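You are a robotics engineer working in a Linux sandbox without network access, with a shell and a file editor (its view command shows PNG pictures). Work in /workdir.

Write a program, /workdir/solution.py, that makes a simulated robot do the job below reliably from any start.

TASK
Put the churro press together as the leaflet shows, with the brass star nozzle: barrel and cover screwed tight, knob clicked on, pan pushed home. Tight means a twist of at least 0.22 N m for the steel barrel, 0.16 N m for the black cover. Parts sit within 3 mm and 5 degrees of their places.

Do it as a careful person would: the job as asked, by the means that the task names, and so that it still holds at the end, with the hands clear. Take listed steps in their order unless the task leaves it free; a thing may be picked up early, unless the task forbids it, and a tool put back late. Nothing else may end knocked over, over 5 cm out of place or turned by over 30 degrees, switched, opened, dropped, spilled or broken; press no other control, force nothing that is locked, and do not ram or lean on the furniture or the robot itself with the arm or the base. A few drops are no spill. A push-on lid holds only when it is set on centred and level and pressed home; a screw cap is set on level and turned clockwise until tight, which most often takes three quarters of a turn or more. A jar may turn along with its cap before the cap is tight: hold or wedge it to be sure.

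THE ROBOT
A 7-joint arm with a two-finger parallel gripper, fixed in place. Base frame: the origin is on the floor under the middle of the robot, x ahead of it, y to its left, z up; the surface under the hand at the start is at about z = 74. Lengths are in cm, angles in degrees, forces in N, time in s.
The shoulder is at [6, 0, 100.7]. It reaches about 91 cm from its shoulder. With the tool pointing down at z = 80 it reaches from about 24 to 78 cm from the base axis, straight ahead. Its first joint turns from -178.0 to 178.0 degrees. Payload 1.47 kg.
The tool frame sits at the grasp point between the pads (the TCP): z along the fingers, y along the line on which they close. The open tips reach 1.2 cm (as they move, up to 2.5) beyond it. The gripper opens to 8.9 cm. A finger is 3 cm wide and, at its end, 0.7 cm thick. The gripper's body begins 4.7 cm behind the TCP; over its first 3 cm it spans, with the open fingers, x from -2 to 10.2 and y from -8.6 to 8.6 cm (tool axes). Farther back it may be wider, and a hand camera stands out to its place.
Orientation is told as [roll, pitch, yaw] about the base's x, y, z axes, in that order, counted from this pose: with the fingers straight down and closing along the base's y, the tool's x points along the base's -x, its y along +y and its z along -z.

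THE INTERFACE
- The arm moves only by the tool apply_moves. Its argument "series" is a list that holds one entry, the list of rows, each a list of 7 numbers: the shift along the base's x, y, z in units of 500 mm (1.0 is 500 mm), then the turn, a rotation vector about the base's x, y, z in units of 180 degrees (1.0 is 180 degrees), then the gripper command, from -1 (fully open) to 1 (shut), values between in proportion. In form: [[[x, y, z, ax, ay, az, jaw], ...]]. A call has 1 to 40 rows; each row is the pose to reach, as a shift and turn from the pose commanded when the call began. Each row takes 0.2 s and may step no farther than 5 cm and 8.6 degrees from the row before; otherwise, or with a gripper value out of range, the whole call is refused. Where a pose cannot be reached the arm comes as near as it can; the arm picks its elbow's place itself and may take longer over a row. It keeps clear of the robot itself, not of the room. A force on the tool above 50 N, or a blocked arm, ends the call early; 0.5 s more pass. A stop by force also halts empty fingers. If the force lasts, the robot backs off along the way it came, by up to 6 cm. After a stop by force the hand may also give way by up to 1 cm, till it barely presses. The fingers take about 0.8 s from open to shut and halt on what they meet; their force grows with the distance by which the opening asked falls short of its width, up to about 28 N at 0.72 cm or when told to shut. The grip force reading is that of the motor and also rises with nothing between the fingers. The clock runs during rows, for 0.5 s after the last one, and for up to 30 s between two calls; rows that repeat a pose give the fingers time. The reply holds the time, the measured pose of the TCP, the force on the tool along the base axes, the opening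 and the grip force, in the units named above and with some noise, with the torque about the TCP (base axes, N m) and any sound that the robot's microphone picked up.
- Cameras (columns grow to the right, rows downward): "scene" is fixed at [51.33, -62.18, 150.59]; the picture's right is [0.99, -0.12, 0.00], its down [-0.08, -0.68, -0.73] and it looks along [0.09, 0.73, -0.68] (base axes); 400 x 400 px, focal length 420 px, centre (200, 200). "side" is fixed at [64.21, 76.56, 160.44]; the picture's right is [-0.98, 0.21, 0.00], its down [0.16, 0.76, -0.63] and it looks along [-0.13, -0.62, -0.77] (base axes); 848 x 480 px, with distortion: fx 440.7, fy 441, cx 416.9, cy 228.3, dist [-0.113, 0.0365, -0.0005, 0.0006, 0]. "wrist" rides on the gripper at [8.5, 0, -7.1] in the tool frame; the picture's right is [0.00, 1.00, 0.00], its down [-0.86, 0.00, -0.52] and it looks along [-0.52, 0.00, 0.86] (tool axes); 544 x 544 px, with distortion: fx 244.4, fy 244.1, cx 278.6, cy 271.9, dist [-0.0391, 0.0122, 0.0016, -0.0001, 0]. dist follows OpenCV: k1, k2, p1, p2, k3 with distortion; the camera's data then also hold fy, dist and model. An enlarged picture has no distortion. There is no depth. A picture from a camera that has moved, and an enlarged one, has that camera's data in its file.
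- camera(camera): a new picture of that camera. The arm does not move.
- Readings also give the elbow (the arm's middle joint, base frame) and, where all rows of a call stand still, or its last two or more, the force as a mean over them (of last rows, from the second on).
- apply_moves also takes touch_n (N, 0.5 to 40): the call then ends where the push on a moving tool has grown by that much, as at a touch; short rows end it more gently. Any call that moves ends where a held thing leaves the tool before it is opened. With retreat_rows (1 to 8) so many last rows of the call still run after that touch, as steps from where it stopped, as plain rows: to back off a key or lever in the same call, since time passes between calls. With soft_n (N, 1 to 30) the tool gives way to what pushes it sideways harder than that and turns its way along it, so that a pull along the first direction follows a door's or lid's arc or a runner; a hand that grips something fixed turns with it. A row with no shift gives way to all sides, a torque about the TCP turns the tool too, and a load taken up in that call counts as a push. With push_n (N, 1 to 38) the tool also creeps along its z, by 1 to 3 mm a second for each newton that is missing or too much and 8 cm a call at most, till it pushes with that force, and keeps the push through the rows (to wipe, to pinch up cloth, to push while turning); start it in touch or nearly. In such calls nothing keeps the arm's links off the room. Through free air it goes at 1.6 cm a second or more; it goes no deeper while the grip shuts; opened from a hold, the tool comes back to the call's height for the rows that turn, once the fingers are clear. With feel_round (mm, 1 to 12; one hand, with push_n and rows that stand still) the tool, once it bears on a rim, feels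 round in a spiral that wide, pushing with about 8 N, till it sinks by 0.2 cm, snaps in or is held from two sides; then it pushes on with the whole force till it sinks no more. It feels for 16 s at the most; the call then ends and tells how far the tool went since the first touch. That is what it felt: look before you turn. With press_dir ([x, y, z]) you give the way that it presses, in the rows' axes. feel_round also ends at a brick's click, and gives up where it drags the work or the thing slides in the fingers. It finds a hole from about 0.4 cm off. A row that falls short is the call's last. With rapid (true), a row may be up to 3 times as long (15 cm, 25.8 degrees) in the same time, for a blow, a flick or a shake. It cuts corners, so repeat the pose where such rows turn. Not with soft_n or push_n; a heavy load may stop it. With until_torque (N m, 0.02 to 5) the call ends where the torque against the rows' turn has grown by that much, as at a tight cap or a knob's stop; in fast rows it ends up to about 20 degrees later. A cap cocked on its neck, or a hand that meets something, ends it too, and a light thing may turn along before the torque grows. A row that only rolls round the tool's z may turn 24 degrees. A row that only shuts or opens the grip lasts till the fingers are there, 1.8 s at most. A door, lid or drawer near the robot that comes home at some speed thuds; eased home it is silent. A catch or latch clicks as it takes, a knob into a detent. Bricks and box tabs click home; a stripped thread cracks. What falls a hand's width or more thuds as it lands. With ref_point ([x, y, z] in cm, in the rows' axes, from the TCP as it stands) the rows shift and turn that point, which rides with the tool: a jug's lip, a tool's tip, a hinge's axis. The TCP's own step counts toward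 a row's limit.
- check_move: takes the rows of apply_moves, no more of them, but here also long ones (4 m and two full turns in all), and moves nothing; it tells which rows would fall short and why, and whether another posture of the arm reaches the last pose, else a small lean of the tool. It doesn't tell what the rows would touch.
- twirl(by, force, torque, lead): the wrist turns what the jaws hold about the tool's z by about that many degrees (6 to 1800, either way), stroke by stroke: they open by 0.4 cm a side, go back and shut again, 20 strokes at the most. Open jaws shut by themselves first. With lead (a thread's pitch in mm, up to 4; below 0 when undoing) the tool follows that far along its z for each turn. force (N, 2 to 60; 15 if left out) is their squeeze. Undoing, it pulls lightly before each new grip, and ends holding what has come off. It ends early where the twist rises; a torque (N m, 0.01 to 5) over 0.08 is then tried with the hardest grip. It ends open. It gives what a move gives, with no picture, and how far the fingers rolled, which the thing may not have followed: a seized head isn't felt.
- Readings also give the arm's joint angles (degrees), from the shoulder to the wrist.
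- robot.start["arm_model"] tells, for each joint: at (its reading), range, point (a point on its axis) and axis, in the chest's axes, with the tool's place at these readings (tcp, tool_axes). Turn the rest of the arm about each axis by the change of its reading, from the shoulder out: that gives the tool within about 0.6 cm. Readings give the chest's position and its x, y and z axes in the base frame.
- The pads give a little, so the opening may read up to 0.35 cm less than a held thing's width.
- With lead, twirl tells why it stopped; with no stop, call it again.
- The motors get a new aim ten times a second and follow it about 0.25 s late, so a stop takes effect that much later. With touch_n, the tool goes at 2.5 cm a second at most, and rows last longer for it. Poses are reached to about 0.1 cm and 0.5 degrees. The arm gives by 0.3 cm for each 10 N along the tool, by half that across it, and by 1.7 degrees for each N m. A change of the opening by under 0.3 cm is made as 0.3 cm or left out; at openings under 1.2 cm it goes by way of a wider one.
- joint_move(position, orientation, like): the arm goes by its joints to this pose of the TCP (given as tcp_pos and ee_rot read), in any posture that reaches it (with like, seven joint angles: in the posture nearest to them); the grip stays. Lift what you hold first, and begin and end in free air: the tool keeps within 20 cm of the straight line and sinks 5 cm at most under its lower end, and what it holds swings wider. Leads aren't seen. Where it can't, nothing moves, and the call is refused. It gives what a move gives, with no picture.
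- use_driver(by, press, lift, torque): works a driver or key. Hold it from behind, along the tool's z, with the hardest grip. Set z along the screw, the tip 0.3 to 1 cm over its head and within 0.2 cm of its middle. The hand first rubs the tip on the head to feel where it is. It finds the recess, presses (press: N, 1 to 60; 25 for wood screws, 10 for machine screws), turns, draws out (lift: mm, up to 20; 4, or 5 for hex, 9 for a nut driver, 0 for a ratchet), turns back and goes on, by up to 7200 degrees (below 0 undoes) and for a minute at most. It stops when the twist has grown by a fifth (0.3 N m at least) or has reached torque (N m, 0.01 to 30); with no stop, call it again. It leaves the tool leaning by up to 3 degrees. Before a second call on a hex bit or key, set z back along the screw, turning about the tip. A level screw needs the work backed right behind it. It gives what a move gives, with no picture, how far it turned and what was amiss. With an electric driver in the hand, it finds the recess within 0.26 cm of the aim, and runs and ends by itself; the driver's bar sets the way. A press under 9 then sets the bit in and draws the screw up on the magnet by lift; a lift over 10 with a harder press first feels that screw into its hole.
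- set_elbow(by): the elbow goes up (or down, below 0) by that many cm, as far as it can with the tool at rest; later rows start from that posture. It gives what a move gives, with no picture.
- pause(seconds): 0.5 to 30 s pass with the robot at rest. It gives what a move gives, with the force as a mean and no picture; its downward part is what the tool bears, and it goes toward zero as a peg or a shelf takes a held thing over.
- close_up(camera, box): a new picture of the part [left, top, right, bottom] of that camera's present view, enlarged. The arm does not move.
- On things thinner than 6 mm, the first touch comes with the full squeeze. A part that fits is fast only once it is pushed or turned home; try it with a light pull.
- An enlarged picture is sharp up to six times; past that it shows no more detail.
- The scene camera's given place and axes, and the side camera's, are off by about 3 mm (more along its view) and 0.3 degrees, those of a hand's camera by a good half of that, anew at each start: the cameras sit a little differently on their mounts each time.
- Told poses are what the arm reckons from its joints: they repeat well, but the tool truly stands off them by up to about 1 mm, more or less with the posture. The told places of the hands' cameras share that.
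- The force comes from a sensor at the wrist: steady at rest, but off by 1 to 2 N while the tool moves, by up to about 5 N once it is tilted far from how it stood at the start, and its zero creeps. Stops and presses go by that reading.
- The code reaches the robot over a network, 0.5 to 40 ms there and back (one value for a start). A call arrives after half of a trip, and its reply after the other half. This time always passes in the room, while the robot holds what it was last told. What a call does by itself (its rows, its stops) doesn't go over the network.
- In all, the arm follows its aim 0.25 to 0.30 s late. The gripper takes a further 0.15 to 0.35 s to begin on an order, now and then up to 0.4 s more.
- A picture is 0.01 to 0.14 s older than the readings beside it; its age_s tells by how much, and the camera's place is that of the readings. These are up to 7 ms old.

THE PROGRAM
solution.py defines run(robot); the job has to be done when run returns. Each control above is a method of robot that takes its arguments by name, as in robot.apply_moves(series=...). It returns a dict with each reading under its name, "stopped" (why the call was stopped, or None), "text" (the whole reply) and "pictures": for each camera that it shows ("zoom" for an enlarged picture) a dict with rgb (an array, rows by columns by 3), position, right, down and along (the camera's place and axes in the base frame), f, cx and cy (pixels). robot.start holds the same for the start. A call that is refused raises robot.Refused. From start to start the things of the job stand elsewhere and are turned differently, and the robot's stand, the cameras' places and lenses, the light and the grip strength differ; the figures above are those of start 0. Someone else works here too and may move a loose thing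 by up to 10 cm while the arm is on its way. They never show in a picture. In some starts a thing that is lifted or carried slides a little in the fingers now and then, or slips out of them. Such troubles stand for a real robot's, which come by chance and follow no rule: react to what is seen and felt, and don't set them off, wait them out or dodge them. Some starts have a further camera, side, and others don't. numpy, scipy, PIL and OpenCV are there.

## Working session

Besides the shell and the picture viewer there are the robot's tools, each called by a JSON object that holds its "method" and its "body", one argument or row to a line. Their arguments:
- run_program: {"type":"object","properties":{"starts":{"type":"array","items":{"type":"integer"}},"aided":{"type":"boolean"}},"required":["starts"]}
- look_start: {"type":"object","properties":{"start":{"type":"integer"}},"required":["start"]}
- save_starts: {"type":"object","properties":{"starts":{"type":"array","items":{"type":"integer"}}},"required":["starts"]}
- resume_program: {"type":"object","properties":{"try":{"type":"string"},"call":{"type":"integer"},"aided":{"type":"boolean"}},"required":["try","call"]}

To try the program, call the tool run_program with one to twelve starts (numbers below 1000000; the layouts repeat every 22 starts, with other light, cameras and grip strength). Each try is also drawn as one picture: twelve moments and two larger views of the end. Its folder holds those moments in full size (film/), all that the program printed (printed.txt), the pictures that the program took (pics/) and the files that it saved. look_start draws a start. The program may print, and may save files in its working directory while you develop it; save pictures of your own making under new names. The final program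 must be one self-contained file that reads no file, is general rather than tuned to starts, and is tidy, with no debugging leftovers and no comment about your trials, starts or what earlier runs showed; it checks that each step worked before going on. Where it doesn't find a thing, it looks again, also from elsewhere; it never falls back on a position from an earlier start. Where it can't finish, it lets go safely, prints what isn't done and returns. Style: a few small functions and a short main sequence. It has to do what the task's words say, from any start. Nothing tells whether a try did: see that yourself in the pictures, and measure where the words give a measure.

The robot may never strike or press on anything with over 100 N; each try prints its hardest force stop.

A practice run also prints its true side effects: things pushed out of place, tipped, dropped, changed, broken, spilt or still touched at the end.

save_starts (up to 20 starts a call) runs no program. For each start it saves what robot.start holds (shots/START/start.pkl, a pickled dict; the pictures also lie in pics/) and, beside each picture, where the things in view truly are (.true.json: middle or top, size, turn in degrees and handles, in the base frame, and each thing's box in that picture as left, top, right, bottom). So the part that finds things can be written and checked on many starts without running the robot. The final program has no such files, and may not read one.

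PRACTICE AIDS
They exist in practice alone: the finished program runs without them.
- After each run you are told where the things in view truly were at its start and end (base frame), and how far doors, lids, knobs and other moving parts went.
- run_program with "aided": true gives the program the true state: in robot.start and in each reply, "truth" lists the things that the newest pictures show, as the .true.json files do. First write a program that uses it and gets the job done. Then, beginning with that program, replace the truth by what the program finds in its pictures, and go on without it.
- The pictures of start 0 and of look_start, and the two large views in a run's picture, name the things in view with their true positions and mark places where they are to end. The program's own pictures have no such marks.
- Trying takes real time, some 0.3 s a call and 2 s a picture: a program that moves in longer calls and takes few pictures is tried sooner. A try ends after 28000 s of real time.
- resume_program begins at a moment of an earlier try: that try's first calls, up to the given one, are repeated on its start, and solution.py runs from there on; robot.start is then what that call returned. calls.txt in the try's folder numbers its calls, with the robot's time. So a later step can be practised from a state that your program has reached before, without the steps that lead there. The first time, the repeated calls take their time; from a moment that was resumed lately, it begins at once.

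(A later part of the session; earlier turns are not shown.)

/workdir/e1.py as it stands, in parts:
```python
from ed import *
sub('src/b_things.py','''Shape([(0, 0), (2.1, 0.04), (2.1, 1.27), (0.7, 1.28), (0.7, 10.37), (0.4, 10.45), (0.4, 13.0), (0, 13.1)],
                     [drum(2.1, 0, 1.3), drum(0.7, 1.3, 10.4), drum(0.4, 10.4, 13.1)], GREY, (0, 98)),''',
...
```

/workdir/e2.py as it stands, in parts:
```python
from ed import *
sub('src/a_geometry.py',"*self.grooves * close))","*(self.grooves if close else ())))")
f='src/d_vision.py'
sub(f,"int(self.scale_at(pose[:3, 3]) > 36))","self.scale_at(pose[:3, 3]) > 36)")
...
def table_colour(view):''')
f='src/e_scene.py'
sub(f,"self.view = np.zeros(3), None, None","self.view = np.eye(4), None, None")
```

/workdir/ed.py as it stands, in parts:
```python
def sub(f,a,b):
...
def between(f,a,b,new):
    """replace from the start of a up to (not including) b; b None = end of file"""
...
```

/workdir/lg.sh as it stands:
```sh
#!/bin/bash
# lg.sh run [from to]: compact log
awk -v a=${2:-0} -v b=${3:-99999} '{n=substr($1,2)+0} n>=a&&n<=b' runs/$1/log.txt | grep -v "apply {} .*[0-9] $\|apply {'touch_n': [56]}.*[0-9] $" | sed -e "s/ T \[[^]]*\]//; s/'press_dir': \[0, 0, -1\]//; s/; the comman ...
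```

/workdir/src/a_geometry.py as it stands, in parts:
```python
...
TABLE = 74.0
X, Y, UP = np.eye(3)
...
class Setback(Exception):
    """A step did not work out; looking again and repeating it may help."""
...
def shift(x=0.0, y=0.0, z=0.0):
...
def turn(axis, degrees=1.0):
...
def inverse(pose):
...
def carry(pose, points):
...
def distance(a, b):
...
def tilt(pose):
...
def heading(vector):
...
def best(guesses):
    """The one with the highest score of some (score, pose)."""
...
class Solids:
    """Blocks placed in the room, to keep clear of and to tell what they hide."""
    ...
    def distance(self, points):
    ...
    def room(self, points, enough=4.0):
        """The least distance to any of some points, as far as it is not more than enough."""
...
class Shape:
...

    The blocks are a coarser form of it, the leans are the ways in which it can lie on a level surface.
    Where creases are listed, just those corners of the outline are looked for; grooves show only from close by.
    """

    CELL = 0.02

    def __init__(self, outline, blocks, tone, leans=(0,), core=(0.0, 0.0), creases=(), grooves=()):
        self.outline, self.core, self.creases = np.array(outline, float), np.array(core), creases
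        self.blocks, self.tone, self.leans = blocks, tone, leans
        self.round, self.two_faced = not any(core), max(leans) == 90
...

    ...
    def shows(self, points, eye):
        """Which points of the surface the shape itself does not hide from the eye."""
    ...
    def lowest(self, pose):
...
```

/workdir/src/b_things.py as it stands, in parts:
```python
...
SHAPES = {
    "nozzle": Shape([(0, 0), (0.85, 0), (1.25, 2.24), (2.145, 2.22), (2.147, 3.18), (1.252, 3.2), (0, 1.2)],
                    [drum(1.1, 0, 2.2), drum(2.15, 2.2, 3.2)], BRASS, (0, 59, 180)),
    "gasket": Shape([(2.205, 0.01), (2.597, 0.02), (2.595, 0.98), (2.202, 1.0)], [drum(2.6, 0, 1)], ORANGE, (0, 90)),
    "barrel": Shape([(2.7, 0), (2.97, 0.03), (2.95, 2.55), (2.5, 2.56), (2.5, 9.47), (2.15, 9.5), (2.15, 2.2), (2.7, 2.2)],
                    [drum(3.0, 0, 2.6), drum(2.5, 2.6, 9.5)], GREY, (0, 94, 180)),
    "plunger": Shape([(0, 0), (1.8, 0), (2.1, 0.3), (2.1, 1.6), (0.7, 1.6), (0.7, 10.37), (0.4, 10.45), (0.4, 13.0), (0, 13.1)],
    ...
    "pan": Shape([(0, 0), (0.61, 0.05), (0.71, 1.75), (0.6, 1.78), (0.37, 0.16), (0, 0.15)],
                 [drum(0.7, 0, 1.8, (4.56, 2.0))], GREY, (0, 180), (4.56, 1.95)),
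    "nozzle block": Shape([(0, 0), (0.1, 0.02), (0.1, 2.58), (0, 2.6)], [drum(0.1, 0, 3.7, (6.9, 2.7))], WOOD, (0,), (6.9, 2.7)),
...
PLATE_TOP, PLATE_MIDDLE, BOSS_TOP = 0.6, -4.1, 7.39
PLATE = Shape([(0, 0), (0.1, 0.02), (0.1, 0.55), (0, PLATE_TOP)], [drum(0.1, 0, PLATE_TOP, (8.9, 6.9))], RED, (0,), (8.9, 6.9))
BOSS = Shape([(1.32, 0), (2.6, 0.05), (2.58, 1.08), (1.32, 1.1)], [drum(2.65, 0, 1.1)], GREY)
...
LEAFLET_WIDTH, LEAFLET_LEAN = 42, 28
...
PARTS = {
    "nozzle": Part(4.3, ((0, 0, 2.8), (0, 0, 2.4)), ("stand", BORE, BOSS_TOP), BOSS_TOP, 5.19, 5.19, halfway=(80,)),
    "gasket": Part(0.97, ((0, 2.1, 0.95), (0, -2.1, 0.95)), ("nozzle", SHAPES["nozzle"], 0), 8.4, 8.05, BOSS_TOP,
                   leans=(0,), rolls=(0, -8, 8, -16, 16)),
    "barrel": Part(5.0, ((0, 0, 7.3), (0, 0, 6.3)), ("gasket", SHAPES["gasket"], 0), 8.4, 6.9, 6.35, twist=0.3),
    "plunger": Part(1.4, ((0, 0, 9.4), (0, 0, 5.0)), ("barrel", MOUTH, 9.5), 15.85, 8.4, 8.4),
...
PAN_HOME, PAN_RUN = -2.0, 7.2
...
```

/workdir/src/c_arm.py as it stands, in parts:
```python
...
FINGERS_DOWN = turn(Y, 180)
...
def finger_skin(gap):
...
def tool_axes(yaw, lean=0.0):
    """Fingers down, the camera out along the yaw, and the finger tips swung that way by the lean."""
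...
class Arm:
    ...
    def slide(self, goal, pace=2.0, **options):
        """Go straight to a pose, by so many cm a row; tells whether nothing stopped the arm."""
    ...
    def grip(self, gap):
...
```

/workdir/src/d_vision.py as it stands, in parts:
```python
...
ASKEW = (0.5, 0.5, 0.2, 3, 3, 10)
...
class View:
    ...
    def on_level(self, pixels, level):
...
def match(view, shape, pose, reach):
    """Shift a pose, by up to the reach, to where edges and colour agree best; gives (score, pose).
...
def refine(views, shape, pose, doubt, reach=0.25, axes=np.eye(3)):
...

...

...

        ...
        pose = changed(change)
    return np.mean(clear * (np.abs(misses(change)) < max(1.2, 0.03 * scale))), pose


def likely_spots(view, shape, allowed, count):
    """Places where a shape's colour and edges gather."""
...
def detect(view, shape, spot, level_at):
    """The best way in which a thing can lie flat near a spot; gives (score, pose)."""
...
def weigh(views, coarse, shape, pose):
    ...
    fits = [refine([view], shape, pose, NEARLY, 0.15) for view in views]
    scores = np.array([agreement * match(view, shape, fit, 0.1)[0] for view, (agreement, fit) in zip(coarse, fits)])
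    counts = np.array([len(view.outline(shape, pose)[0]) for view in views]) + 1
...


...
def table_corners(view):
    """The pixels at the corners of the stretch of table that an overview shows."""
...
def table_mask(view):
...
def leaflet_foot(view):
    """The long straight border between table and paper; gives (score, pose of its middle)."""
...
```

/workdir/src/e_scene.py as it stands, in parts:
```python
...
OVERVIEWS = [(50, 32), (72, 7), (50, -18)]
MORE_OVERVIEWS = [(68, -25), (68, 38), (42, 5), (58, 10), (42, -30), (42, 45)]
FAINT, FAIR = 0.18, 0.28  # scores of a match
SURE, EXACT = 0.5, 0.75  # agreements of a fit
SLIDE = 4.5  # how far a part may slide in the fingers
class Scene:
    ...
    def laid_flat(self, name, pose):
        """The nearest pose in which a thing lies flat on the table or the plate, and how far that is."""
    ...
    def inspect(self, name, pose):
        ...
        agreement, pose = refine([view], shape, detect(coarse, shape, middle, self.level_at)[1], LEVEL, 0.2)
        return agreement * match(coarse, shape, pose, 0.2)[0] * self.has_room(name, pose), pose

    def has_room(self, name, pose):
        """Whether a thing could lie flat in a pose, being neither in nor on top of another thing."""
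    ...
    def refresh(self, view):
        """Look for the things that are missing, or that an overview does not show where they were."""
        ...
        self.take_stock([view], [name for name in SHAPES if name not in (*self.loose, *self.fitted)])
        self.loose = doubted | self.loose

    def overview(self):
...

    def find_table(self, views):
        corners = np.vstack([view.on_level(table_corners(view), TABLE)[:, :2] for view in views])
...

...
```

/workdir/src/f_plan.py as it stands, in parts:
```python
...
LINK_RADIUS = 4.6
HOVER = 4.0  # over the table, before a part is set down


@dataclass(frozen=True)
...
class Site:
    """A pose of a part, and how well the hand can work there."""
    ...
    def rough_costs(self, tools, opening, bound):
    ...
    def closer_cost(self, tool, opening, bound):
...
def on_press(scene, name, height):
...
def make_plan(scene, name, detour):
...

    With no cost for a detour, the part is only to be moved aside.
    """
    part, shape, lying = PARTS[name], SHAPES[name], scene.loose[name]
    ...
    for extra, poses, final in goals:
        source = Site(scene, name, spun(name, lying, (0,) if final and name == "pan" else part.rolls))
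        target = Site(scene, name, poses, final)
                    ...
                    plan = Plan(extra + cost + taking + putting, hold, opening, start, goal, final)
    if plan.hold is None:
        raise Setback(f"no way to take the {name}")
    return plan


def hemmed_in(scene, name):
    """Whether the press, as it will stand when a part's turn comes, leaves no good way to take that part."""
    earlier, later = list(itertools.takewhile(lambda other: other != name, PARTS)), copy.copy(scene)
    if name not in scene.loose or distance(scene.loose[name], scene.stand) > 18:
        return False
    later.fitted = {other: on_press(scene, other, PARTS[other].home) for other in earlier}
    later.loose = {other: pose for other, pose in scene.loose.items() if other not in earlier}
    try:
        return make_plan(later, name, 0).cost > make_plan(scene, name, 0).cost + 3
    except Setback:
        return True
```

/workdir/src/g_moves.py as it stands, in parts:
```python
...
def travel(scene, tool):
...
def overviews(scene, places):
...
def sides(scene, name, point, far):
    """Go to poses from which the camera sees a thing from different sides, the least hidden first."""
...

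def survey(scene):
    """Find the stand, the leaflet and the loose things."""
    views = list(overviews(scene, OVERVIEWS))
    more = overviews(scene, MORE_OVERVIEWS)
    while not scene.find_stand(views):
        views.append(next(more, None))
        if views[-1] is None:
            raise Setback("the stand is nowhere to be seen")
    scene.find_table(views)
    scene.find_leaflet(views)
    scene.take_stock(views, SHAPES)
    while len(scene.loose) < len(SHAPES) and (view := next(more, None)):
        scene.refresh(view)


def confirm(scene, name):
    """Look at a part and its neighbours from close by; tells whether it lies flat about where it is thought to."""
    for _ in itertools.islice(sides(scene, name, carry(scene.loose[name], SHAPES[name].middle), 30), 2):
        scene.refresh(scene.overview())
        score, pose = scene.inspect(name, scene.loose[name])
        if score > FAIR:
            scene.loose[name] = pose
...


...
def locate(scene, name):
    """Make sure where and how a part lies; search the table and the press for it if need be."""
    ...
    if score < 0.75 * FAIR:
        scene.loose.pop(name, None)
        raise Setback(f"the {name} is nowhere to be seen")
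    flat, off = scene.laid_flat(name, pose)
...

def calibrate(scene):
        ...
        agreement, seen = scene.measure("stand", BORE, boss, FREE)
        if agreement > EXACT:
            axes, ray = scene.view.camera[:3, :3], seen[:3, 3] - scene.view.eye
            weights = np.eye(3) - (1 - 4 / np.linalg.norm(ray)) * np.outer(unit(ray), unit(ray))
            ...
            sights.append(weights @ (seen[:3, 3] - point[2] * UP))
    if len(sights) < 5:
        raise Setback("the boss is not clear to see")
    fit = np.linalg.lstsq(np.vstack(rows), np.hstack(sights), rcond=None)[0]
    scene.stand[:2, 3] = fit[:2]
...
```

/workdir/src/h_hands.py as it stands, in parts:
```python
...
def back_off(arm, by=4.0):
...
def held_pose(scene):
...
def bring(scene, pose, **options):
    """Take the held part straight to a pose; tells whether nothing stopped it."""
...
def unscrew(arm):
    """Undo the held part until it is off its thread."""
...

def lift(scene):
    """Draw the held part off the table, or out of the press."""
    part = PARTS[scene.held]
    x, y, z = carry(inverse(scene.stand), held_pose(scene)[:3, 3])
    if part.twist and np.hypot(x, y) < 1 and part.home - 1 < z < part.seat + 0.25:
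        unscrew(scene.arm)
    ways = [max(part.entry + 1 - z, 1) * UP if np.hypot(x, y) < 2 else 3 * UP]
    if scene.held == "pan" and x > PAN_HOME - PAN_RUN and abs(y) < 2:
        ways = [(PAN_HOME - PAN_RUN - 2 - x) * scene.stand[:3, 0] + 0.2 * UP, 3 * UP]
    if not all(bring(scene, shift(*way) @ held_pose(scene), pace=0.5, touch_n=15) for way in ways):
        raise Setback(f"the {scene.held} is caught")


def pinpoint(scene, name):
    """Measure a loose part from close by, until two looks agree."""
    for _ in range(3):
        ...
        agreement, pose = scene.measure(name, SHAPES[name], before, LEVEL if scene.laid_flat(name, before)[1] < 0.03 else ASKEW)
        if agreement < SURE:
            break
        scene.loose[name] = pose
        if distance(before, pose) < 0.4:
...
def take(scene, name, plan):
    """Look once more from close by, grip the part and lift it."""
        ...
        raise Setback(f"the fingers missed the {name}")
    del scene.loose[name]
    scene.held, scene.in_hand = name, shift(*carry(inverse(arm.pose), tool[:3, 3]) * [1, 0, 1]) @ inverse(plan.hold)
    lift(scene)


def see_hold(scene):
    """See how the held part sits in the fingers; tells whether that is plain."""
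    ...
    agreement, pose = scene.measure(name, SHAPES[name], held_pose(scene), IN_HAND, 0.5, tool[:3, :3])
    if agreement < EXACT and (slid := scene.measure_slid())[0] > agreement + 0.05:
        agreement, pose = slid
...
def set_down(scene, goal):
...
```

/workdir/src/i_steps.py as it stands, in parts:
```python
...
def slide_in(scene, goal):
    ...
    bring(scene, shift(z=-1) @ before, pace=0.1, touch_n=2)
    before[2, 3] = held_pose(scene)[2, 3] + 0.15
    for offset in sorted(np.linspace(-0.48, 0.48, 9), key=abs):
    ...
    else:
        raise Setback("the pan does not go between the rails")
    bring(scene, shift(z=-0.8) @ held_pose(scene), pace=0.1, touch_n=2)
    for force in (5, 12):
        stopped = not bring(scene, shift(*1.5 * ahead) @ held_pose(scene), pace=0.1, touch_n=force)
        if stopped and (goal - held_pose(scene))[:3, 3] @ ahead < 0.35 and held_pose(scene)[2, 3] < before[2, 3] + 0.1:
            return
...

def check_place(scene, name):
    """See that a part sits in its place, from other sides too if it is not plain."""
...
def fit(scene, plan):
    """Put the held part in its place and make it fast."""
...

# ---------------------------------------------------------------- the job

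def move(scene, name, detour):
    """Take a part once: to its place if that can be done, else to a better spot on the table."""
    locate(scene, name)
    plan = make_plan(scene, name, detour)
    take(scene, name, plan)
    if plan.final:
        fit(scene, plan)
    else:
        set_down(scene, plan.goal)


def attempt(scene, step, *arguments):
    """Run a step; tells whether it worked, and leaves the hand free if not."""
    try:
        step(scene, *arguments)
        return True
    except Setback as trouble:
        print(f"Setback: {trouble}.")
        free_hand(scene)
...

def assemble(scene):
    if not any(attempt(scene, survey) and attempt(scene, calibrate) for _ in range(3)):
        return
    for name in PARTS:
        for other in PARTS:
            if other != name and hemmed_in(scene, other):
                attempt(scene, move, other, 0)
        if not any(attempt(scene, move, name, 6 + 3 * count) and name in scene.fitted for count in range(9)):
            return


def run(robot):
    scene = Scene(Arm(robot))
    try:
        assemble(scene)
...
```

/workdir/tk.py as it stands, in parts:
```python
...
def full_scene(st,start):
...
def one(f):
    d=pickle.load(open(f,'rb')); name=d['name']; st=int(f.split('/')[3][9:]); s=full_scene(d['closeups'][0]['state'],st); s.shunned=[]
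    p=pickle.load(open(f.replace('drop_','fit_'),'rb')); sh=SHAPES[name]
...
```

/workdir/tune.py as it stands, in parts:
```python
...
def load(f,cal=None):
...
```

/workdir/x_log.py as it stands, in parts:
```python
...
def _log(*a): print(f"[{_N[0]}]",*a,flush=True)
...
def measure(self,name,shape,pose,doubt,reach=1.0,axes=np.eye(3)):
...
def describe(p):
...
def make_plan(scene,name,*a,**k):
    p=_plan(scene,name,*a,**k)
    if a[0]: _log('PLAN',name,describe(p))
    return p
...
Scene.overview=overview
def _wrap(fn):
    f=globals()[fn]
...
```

```bash
cd /workdir && ./lg.sh 036_start17 400 436 | cut -c1-230; ./lg.sh 036_start16 440 545 | cut -c1-130 | awk 'NR<14 || NR>22'
```

```text
[405] inspect pan 0.42 mid [ 66.38 -35.95 74.89] tilt 0 moved [0.31 0.01 0. ] was 0
[405] PLAN pan cost 6.6 final True from [ 66.38 -35.95 74. ] tilt 0 pick[lean 20 cam 69] put[lean 20 cam 180] goal [64.09 4.82 74.6 ] tcp [ 3.81 -0. 2.77] open 7.0
[411] measure pan 0.81 at [ 66.47 -36.08 74. ] d [ 0.09 -0.13 -0. ] 
[416] apply {'touch_n': 15} [ 67.84 -32.45 79.76] F [ 0.4 0. -0.2] gap 5.4 27.6 
[416] == fit pan cpu 113 t 843.2
[417] joint {} [ 67.83 -32.44 87.98] F [ 0.2 -0.4 0.7] gap 4.08 1.4 stopped: the held thing left the tool
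[417] !! Setback: the arm was stopped on its way: the held thing left the tool
[418] pause {'seconds': 1.5} [ 67.83 -32.44 87.98] F [ 0.4 -0.4 0.5] gap 0.0 18.0 
[418] == move pan cpu 115 t 848.4
[421] search pan False [(0.62, 77.0, -37.0), (0.62, 77.0, -37.0)]
[425] search pan False [(0.65, 77.0, -37.0), (0.64, 77.0, -37.0)]
[425] STOCK {'pan': (76.8, -37.5, 0, 0.65)}
[434] STUDY pan 0.36 spot [ 77.02 -37.32 74.89] mid [ 76.84 -37.48 74.82] tilt 178 low -0.16 off 0.17 views 3
[434] !! Setback: no way to take the pan.
[435] pause {'seconds': 1.5} [ 76.23 -26.69 91.62] F [ 0.7 -0.6 0.2] gap 8.87 0.0 
[435] == move pan cpu 141 t 896.2
[443] measure pan held 0.76 at [54.54 10.1 77.97] d [ 0.15 0.06 -0.09] turn [0.27 0.25 0.08]
[445] apply {'touch_n': 2} [53.08 10.02 77.41] F [0.1 0.1 0.2] gap 5.4 27.6 TOUCH
[446] apply {'touch_n': 10} [53.04 10.02 77.59] F [ 0. 0. -0.9] gap 5.4 27.5 
[447] apply {'touch_n': 10} [53.46 9.94 77.55] F [ 0.2 -0.1 -0.7] gap 5.4 27.2 
[448] apply {'touch_n': 10} [53.5 10. 77.59] F [-0.1 -0.1 -0.8] gap 5.4 28.0 
[449] apply {'touch_n': 5} [53.98 9.95 77.5 ] F [-0.5 0.1 -0.9] gap 5.4 27.5 TOUCH
[450] apply {'touch_n': 10} [53.13 9.84 77.59] F [ 0.2 -0.5 -1. ] gap 5.4 27.0 
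[451] apply {'touch_n': 10} [53.29 9.84 77.53] F [ 0. -0.3 -0.9] gap 5.4 27.5 
[452] apply {'touch_n': 10} [53.65 9.9 77.63] F [ 0. 0.2 -1.2] gap 5.4 27.4 
[453] apply {'touch_n': 5} [54.01 9.95 77.5 ] F [-0.1 0. -1. ] gap 5.4 26.9 TOUCH
[454] apply {'touch_n': 10} [53.05 10.04 77.69] F [ 0.3 0.2 -0.1] gap 5.4 27.2 
[455] apply {'touch_n': 10} [53.42 10.11 77.64] F [-0.5 -0.5 2. ] gap 5.4 27.0 
[456] apply {'touch_n': 10} [53.54 10.13 77.64] F [-0.8 -0.3 3.4] gap 5.4 27.2 
[466] apply {'touch_n': 10} [53.18 9.65 77.62] F [0.4 1.1 4.1] gap 5.4 27.4 
[467] apply {'touch_n': 10} [53.32 9.63 77.62] F [-1.6 1.4 6.9] gap 5.4 27.3 
[468] apply {'touch_n': 10} [53.55 9.62 77.63] F [-1. 1. 7.7] gap 5.4 27.4 
[469] apply {'touch_n': 5} [53.71 9.57 77.62] F [-0.5 -0.8 1.4] gap 5.4 26.8 TOUCH
[470] apply {'touch_n': 10} [53.14 10.39 77.62] F [ 1.2 -0.2 2.1] gap 5.4 27.5 
[471] apply {'touch_n': 10} [53.26 10.37 77.6 ] F [-1.2 -0.2 3.4] gap 5.4 27.0 
[472] apply {'touch_n': 10} [53.6 10.3 77.62] F [-1.3 0.5 5. ] gap 5.4 27.3 
[473] apply {'touch_n': 5} [53.72 10.32 77.62] F [-0.8 -0.5 3.2] gap 5.4 27.3 TOUCH
[474] apply {'touch_n': 10} [53.18 9.56 77.63] F [1.2 1.6 4.6] gap 5.4 27.7 
[475] apply {'touch_n': 10} [53.26 9.57 77.59] F [-1.3 -0.4 5.3] gap 5.4 27.6 
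[476] apply {'touch_n': 10} [53.61 9.44 77.59] F [-1.3 1.3 7.3] gap 5.4 26.9 
[477] apply {'touch_n': 5} [53.7 9.4 77.62] F [-0.1 -0.6 0.8] gap 5.4 27.2 TOUCH
[478] apply {'touch_n': 10} [53.18 10.54 77.61] F [0.6 0.1 2.4] gap 5.4 27.0 
[479] apply {'touch_n': 10} [53.34 10.48 77.61] F [-1. -0.1 2.8] gap 5.4 27.0 
[480] apply {'touch_n': 10} [53.58 10.47 77.6 ] F [-0.6 0.5 4.6] gap 5.4 27.4 
[481] apply {'touch_n': 5} [53.75 10.45 77.6 ] F [-1.4 0. 4.9] gap 5.4 27.6 TOUCH
[481] !! Setback: the pan does not go between the rails.
[482] pause {'seconds': 1.5} [53.76 10.46 77.6 ] F [ 0.4 -0.2 3.1] gap 5.4 27.3 
[483] measure pan held 0.65 at [57.5 10.58 74.68] d [-0.04 0.01 0.17] turn [-0.41 -0.23 -0.14]
[484] SLID? pan 0.67 d [-0.16 0.02 0.21] turn [-0.27 -0.1 -0.12]
[485] apply {'touch_n': 15} [50.97 10.41 77.62] F [-0.1 -0.6 -1. ] gap 5.4 26.9 
[486] apply {'touch_n': 15} [51. 10.39 80.65] F [-0.2 -0.1 -1.1] gap 5.4 27.1 
[493] apply {'touch_n': 4} [ 48.6 -13.62 77.81] F [ 0. -0.3 -0.9] gap 5.4 27.6 
[494] apply {'touch_n': 3} [ 48.57 -13.56 76.99] F [ 0.1 0.1 -0.1] gap 5.4 27.2 TOUCH
[497] pause {'seconds': 1.5} [ 47.51 -14.01 80.16] F [ 0.3 -0.2 -0.6] gap 7.04 0.0 
[497] == move pan cpu 130 t 1028.5
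[503] POSTURE [-14.33 3.04 0.64 118.78 9.99 54.01 -66.28] [-22.9 3.1 9.4 118.7 9.3 53.9 -65.8]
[507] STUDY pan 0.69 spot [ 52. -12. 74.89] mid [ 52.13 -11.86 74.8 ] tilt 1 low -0.19 off 0.21 views 3
[507] PLAN pan cost 7.0 final True from [ 52.13 -11.86 74. ] tilt 0 pick[lean 20 cam 24] put[lean 20 cam -180] goal [63.93 10.07 7
[510] measure pan 0.86 at [ 52.17 -11.89 74. ] d [ 0.04 -0.03 -0. ] turn [ 0. -0. -0.06]
[515] apply {'touch_n': 15} [ 55.62 -10.38 79.79] F [ 0.4 0. -0.9] gap 5.4 27.1 
[515] == fit pan cpu 149 t 1070.3
[521] measure pan held 0.68 at [54.61 10.17 77.91] d [ 0.1 0.12 -0.04] turn [ 0.14 0.02 -0.1 ]
[522] SLID? pan 0.68 d [ 0.24 0.06 -0.11] turn [-0.01 0.81 -0.16]
[524] apply {'touch_n': 2} [53.08 9.97 77.42] F [ 0.2 0. -0.3] gap 5.4 27.0 TOUCH
[525] apply {'touch_n': 10} [53.05 9.93 77.54] F [ 0.1 0.2 -0.9] gap 5.4 27.3 
[526] apply {'touch_n': 10} [53.41 9.97 77.62] F [ 0.4 0.2 -1.1] gap 5.4 26.9 
[527] apply {'touch_n': 10} [53.49 9.91 77.59] F [ 0.3 0.2 -0.9] gap 5.4 26.8 
[528] apply {'touch_n': 5} [54.07 9.89 77.54] F [-0.5 0.2 -1.4] gap 5.4 27.0 TOUCH
[529] apply {'touch_n': 10} [53.05 9.83 77.57] F [ 0.3 -0.1 -1. ] gap 5.4 27.5 
[530] apply {'touch_n': 10} [53.4 9.86 77.55] F [ 0. -0.1 -0.9] gap 5.4 27.5 
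[531] apply {'touch_n': 10} [53.56 9.82 77.63] F [-0.1 -0.1 -1.1] gap 5.4 27.4 
[532] apply {'touch_n': 5} [54.07 9.82 77.52] F [-0.2 0. -1.3] gap 5.4 27.4 TOUCH
[533] apply {'touch_n': 10} [53.01 10.02 77.6 ] F [ 0.2 0.1 -0.7] gap 5.4 27.5 
[534] apply {'touch_n': 10} [53.41 10.05 77.58] F [ 0.1 0. -1. ] gap 5.4 27.1 
[535] apply {'touch_n': 10} [53.63 10.11 77.56] F [ 0.2 0.2 -1. ] gap 5.4 27.1 
[537] apply {'touch_n': 10} [59.8 10.07 77.54] F [-0.3 -0.2 -0.9] gap 5.4 27.6 
[538] apply {'touch_n': 2} [59.81 10.09 77.42] F [-0.3 -0.1 0.1] gap 5.4 27.6 TOUCH
[539] apply {'touch_n': 5} [60.37 10.06 77.43] F [-0.4 -0.1 -0.6] gap 5.4 26.9 TOUCH
[539] slide_in foot [-1.9 0.12 0.6 ]
[542] measure pan 0.69 at [63.95 10.11 74.65] d [0.02 0.04 0.05] turn [-0.19 0.26 0.02]
[545] !! The churro press is put together.
```

```bash
cd /workdir && python3 - <<'EOF'
from ed import *
# ---- clarity
sub('src/a_geometry.py','''    Where creases are listed, just those corners of the outline are looked for; grooves show only from close by.
''','''    Where creases are listed, just those corners of the outline are looked for; grooves show only from close by.
    The clarity is the share of its edges that a good picture shows.
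''')
sub('src/a_geometry.py','creases=(), grooves=()):','creases=(), grooves=(), clarity=0.92):')
sub('src/a_geometry.py','self.blocks, self.tone, self.leans = blocks, tone, leans','self.blocks, self.tone, self.leans, self.clarity = blocks, tone, leans, clarity')
sub('src/b_things.py','BRASS, (0, 59, 180)),','BRASS, (0, 59, 180), clarity=0.85),')
sub('src/b_things.py','GREY, (0, 94, 180)),','GREY, (0, 94, 180), clarity=0.8),')
sub('src/b_things.py','GREY, (0, 180), (4.56, 1.95)),','GREY, (0, 180), (4.56, 1.95), clarity=0.72),')
sub('src/d_vision.py','max(1.2, 0.03 * scale))), pose','max(1.2, 0.03 * scale))) / shape.clarity, pose')
sub('src/e_scene.py','SURE, EXACT = 0.5, 0.75  # agreements of a fit','ROUGH, SURE, EXACT = 0.62, 0.78, 0.86  # agreements of a fit')
sub('src/e_scene.py','return agreement * match(coarse, shape, pose, 0.2)[0] * self.has_room(name, pose), pose','return agreement * shape.clarity * match(coarse, shape, pose, 0.2)[0] * self.has_room(name, pose), pose')
sub('src/d_vision.py','scores = np.array([agreement * match(view','scores = shape.clarity * np.array([agreement * match(view')
sub('src/h_hands.py','''        if agreement < SURE:
            break''','''        if agreement < ROUGH:
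            break''')
sub('src/h_hands.py','if agreement < EXACT and (slid','if agreement < 0.92 and (slid')
# ---- refresh
sub('src/e_scene.py','''        self.loose = doubted | self.loose
''','''        self.loose |= {name: pose for name, pose in doubted.items() if name not in self.loose and self.has_room(name, pose)}
''')
between('src/g_moves.py','def survey','def confirm','''def survey(scene):
    """Find the stand, the leaflet and the loose things, looking from more places while one is missing."""
    views, names = [], [name for name in SHAPES if name not in scene.fitted]
    for places in (OVERVIEWS, MORE_OVERVIEWS[:3], MORE_OVERVIEWS[3:]):
        views += overviews(scene, places)
        if scene.stand is not None or scene.find_fixtures(views):
            scene.loose = {}
            scene.take_stock(views, names)
            if len(scene.loose) == len(names):
                return
    if scene.stand is None:
        raise Setback("the stand is nowhere to be seen")


''')
between('src/e_scene.py','    def find_table',None,'''    def find_fixtures(self, views):
        """Find the stand, the table and the leaflet in some overviews; tells whether the stand was there."""
        found = []
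        for view in views:
            for spot in likely_spots(view, PLATE, table_mask(view), 2):
                score, plate = detect(view, PLATE, spot, lambda _: TABLE)
                for yaw in (0, 180):
                    stand = shift(*plate[:2, 3], TABLE) @ turn(UP, heading(plate[:, 0]) + yaw) @ shift(-PLATE_MIDDLE)
                    found.append((score * match(view, BOSS, stand @ shift(z=BOSS_TOP - BOSS.height), 0.8)[0], stand))
        if best(found)[0] < FAIR ** 2:
            return False
        self.stand = best(found)[1]
        self.table = cv2.convexHull(np.float32(np.vstack([view.on_level(table_corners(view), TABLE)[:, :2] for view in views])))
        score, foot = best(leaflet_foot(view) for view in views)
        self.leaflet = foot @ turn(Y, LEAFLET_LEAN) if score > 0.15 else None
        return True
''')
sub('src/g_moves.py','''    for _ in itertools.islice(sides(scene, name, carry(scene.loose[name], SHAPES[name].middle), 30), 2):
        scene.refresh(scene.overview())
        score, pose = scene.inspect(name, scene.loose[name])
''','''    known = scene.loose[name]
    for _ in itertools.islice(sides(scene, name, carry(known, SHAPES[name].middle), 30), 2):
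        scene.refresh(scene.overview())
        score, pose = scene.inspect(name, scene.loose.get(name, known))
''')
sub('src/g_moves.py','''        scene.loose.pop(name, None)
        raise''','''        scene.loose = {}
        raise''')
sub('src/g_moves.py','''    if len(sights) < 5:
        raise''','''    if len(sights) < 5:
        scene.stand = None
        raise''')
sub('src/g_moves.py','        if agreement > EXACT:\n            axes, ray','        if agreement > EXACT:\n            axes, ray')
# ---- planner
sub('src/f_plan.py','(0,) if final and name == "pan" else part.rolls','(0,) if final else part.rolls')
sub('src/f_plan.py','''    if plan.hold is None:
        raise Setback(f"no way to take the {name}")
    return plan
''','''    return plan


def finger_behind(body, point, way, axes):
    """The pose in which the shut fingers reach down to a point's level, just short of a body that lies ahead."""
    fingers = carry(axes, finger_skin(0.0))
    tool = shift(*point - fingers[fingers[:, 2] < fingers[:, 2].min() + 0.05].mean(0)) @ axes
    for back in np.arange(0, 12, 0.4):
        if body.room(carry(tool, finger_skin(0.0)) - back * way) > 0.6:
            return shift(*-back * way) @ tool if back else None
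    return None


def make_push(scene, name):
    """Poses of the tool between which its shut fingers push a part to where it has more room or is easier to reach."""
    shape, lying, choices = SHAPES[name], scene.loose[name], []
    site, body, points = Site(scene, name, [lying]), Solids([(lying, shape.blocks)]), carry(lying, shape.skin)
    site.width, foot = 0.0, np.r_[carry(lying, shape.middle)[:2], shape.lowest(lying)]
    for yaw in range(0, 360, 30):
        way, aside = turn(UP, yaw)[:3, :2].T
        rooms = [site.neighbours.room(points + step * way) for step in np.linspace(0, PUSH, 5)]
        if min(rooms) > min(rooms[0] - 0.2, 0.3):
            gain = rooms[-1] + np.subtract(*(abs(np.hypot(*(foot + step * way)[:2]) - 55) / 2 for step in (0, PUSH)))
            choices += [(abs(off) + height - 2 * gain + (lean / 35) ** 2, foot + off * shape.span * aside + height * UP,
                         way, tool_axes(turned, lean))
                        for off in (0, -0.6, 0.6) for height in (0.3, 0.9) for turned in range(0, 360, 45) for lean in (0, 30, 55)]
    bound, push = np.inf, None
    for cost, point, way, axes in sorted(choices, key=lambda choice: choice[0]):
        if cost < bound and (start := finger_behind(body, point, way, axes)) is not None:
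            tools = np.array([shift(*step * way) @ start for step in (0, PUSH / 2, PUSH)])
            cost += site.rough_costs(tools, 0.0, 20).max()
            if cost < bound and (cost := cost + max(site.closer_cost(tool, 0.0, 20) for tool in tools)) < bound:
                bound, push = cost, tools[::2]
    return push
''')
between('src/f_plan.py','    try:\n        return make_plan(later',None,'''    return make_plan(later, name, 0).cost > make_plan(scene, name, 0).cost + 3
''')
sub('src/f_plan.py','''HOVER = 4.0  # over the table, before a part is set down
''','''HOVER = 4.0  # over the table, before a part is set down
PUSH = 5.0  # how far a part is pushed that cannot be taken
''')
sub('src/f_plan.py','''    With no cost for a detour, the part is only to be moved aside.
''','''    With no cost for a detour, the part is only to be moved aside. Where it cannot be taken, the plan has no hold.
''')
# ---- hands
between('src/h_hands.py','def lift','def pinpoint','''def lift(scene):
    """Draw the held part off the table, off the press or from under it."""
    part, pose = PARTS[scene.held], inverse(scene.stand) @ held_pose(scene)
    (x, y, z), points = pose[:3, 3], carry(pose, SHAPES[scene.held].skin)
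    under = points[(np.abs(points) < [3.8, 4.0, 5.0]).all(1)]
    ways = [0.2 * UP - (under[:, 0].max() + 5) * scene.stand[:3, 0], 3 * UP] if len(under) else [3 * UP]
    if np.hypot(x, y) < 2 and z > 4.5:
        if part.twist and z < part.seat + 0.25:
            unscrew(scene.arm)
        ways = [max(part.entry + 1 - z, 1) * UP]
    if not all(bring(scene, shift(*way) @ held_pose(scene), pace=0.5, touch_n=15) for way in ways):
        raise Setback(f"the {scene.held} is caught")


''')
sub('src/h_hands.py','def see_hold','''def nudge(scene, name):
    """Push a part that cannot be taken where it lies."""
    arm, push = scene.arm, make_push(scene, name)
    if push is None:
        scene.loose = {}
        raise Setback(f"no way to get at the {name}")
    start, end = push
    scene.handled.add(name)
    scene.shunned.append(start)
    arm.grip(0)
    travel(scene, start @ shift(z=-5))
    if arm.slide(start, pace=0.5, touch_n=4):
        arm.slide(end, pace=0.3, touch_n=8)
        scene.loose[name] = shift(*0.8 * (arm.pose - start)[:3, 3]) @ scene.loose[name]
    back_off(arm, 5)


def see_hold''')
# ---- steps
sub('src/i_steps.py','''    if agreement < SURE:
        raise Setback(f"the {mate} is not clear to see")
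''','''    if agreement < EXACT:
        if mate in ("nozzle", "gasket"):
            scene.loose[mate] = scene.fitted.pop(mate)
        raise Setback(f"the {mate} is not clear to see")
''')
between('src/i_steps.py','    before[2, 3] = held_pose','    else:\n        raise Setback("the pan does not go between','''    before[2, 3] = held_pose(scene)[2, 3] + 0.2
    for offset in sorted(np.linspace(-0.44, 0.44, 9), key=abs):
        for run, pace, force in ((0.3, 0.3, 8), (0.5, 0.3, 8), (1.6, 0.06, 3)):
            free = bring(scene, shift(*offset * aside + run * ahead) @ before, pace=pace, touch_n=force)
        if free and bring(scene, shift(*(PAN_RUN - 2.2) * ahead) @ held_pose(scene), pace=0.2, touch_n=8):
            break
''')
sub('src/i_steps.py','held_pose(scene)[2, 3] < before[2, 3] + 0.1:','held_pose(scene)[2, 3] < before[2, 3] + 0.05:')
between('src/i_steps.py','def check_place','def fit','''def sits_home(scene, name, pose):
    return distance(pose, on_press(scene, name, PARTS[name].home)) < 0.27 and tilt(pose) < 3.5


def check_place(scene, name):
    """See that a part sits in its place, from other sides too if it is not plain, and count it as fitted."""
    home = scene.loose[name] = on_press(scene, name, PARTS[name].home)
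    for _ in itertools.chain([None], itertools.islice(sides(scene, name, carry(home, SHAPES[name].middle), 25), 4)):
        agreement, seen = scene.measure(name, SHAPES[name], home, ASKEW, 0.5)
        if agreement > EXACT and sits_home(scene, name, seen):
            scene.fitted[name] = scene.loose.pop(name)
            return
    raise Setback(f"the {name} is not in its place")


''')
sub('src/i_steps.py','''    del scene.loose[name]
    scene.fitted[name] = on_press(scene, name, PARTS[name].home)
    check_place''','''    check_place''')
between('src/i_steps.py','def move','def attempt','''def move(scene, name, detour):
    """Take a part once: to its place if that can be done, else to a better spot on the table."""
    if not scene.loose:
        survey(scene)
    locate(scene, name)
    if name in ("nozzle", "gasket") and sits_home(scene, name, scene.loose[name]):
        check_place(scene, name)
    elif (plan := make_plan(scene, name, detour)).hold is None:
        nudge(scene, name)
    else:
        take(scene, name, plan)
        if plan.final:
            fit(scene, plan)
        else:
            set_down(scene, plan.goal)


''')
between('src/i_steps.py','def assemble','def run','''def assemble(scene):
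    """Fit the parts in their order, first moving aside any that the growing press would hem in."""
    if not any(attempt(scene, survey) and attempt(scene, calibrate) for _ in range(3)):
        return
    tries = dict.fromkeys(PARTS, 0)
    while (name := next((name for name in PARTS if name not in scene.fitted), None)) and tries[name] < TRIES:
        for other in PARTS:
            if not tries[name] and other != name and hemmed_in(scene, other):
                attempt(scene, move, other, 0)
        attempt(scene, move, name, 6 + 2 * tries[name])
        tries[name] += 1 if scene.loose else TRIES / 3


''')
sub('src/i_steps.py','''# ---------------------------------------------------------------- the job
''','''# ---------------------------------------------------------------- the job

TRIES = 15  # moves for one part; a search in vain uses up a third of them

''')
sub('x_log.py','''    if a[0]: _log('PLAN',name,describe(p))''','''    if a[0]: _log('PLAN',name,describe(p) if p.hold is not None else 'NONE')''')
sub('x_log.py',"def _wrap(fn):",'''_push=make_push
def make_push(scene,name):
    p=_push(scene,name); _log('PUSH',name,None if p is None else (p[0][:3,3],p[1][:3,3],round(tilt(p[0]@FINGERS_DOWN)),round(heading(np.cross(p[0][:3,1],-UP))))); return p
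def _wrap(fn):''')
EOF
./build.sh; cat > t1.py <<'EOF'
from tk import *
def show(s,name):
    t0=time.time(); pl=make_plan(s,name,6); t1=time.time(); p=make_push(s,name)
    print(name,carry(s.loose[name],SHAPES[name].middle).round(1),'plan',pl.hold is not None,None if p is None else (p[0][:3,3].round(1),(p[1]-p[0])[:3,3].round(1),round(tilt(p[0]@FINGERS_DOWN)),round(heading(np.cross(p[0][:3,1],-UP)))),f'{t1-t0:.0f}s {time.time()-t1:.0f}s')
for f in ['/workdir/runs/035_start7/drop_plunger.pkl','/workdir/runs/035_start2/drop_pan.pkl','/workdir/runs/035_start2/drop_knob.pkl']:
    d=pickle.load(open(f,'rb')); name=d['name']; st=int(f.split('/')[3][9:]); s=full_scene(d['closeups'][0]['state'],st); s.shunned=[]
    p=pickle.load(open(f.replace('drop_','fit_'),'rb')); sh=SHAPES[name]
    flat,off=s.laid_flat(name,p); s.loose[name]=flat if off<0.3 else shift(z=max(0,TABLE-sh.lowest(p)))@p
    show(s,name)
s=full_scene(pickle.load(open('runs/036_start17/s435.pkl','rb')),17); print(s.loose['pan'][:3,0]); show(s,'pan')
EOF
OMP_NUM_THREADS=1 python3 t1.py
```

```text
plunger [ 66.5 -36.2  75.3] plan False (array([ 70.7, -41.8,  77.2]), array([0., 5., 0.]), 30, 0) 3s 0s
pan [54.5 18.3 76.5] plan False (array([51. , 26.7, 76.8]), array([ 0., -5.,  0.]), 0, 45) 7s 1s
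knob [61.9 -2.1 75.7] plan False (array([60.9,  1.5, 77.4]), array([ 0., -5.,  0.]), 0, 0) 3s 2s
[-0.781 -0.625  0.   ]
pan [ 76.8 -37.5  74.9] plan False (array([ 76.3, -43.4,  77.8]), array([-2.5,  4.3,  0. ]), 30, -45) 8s 1s
```

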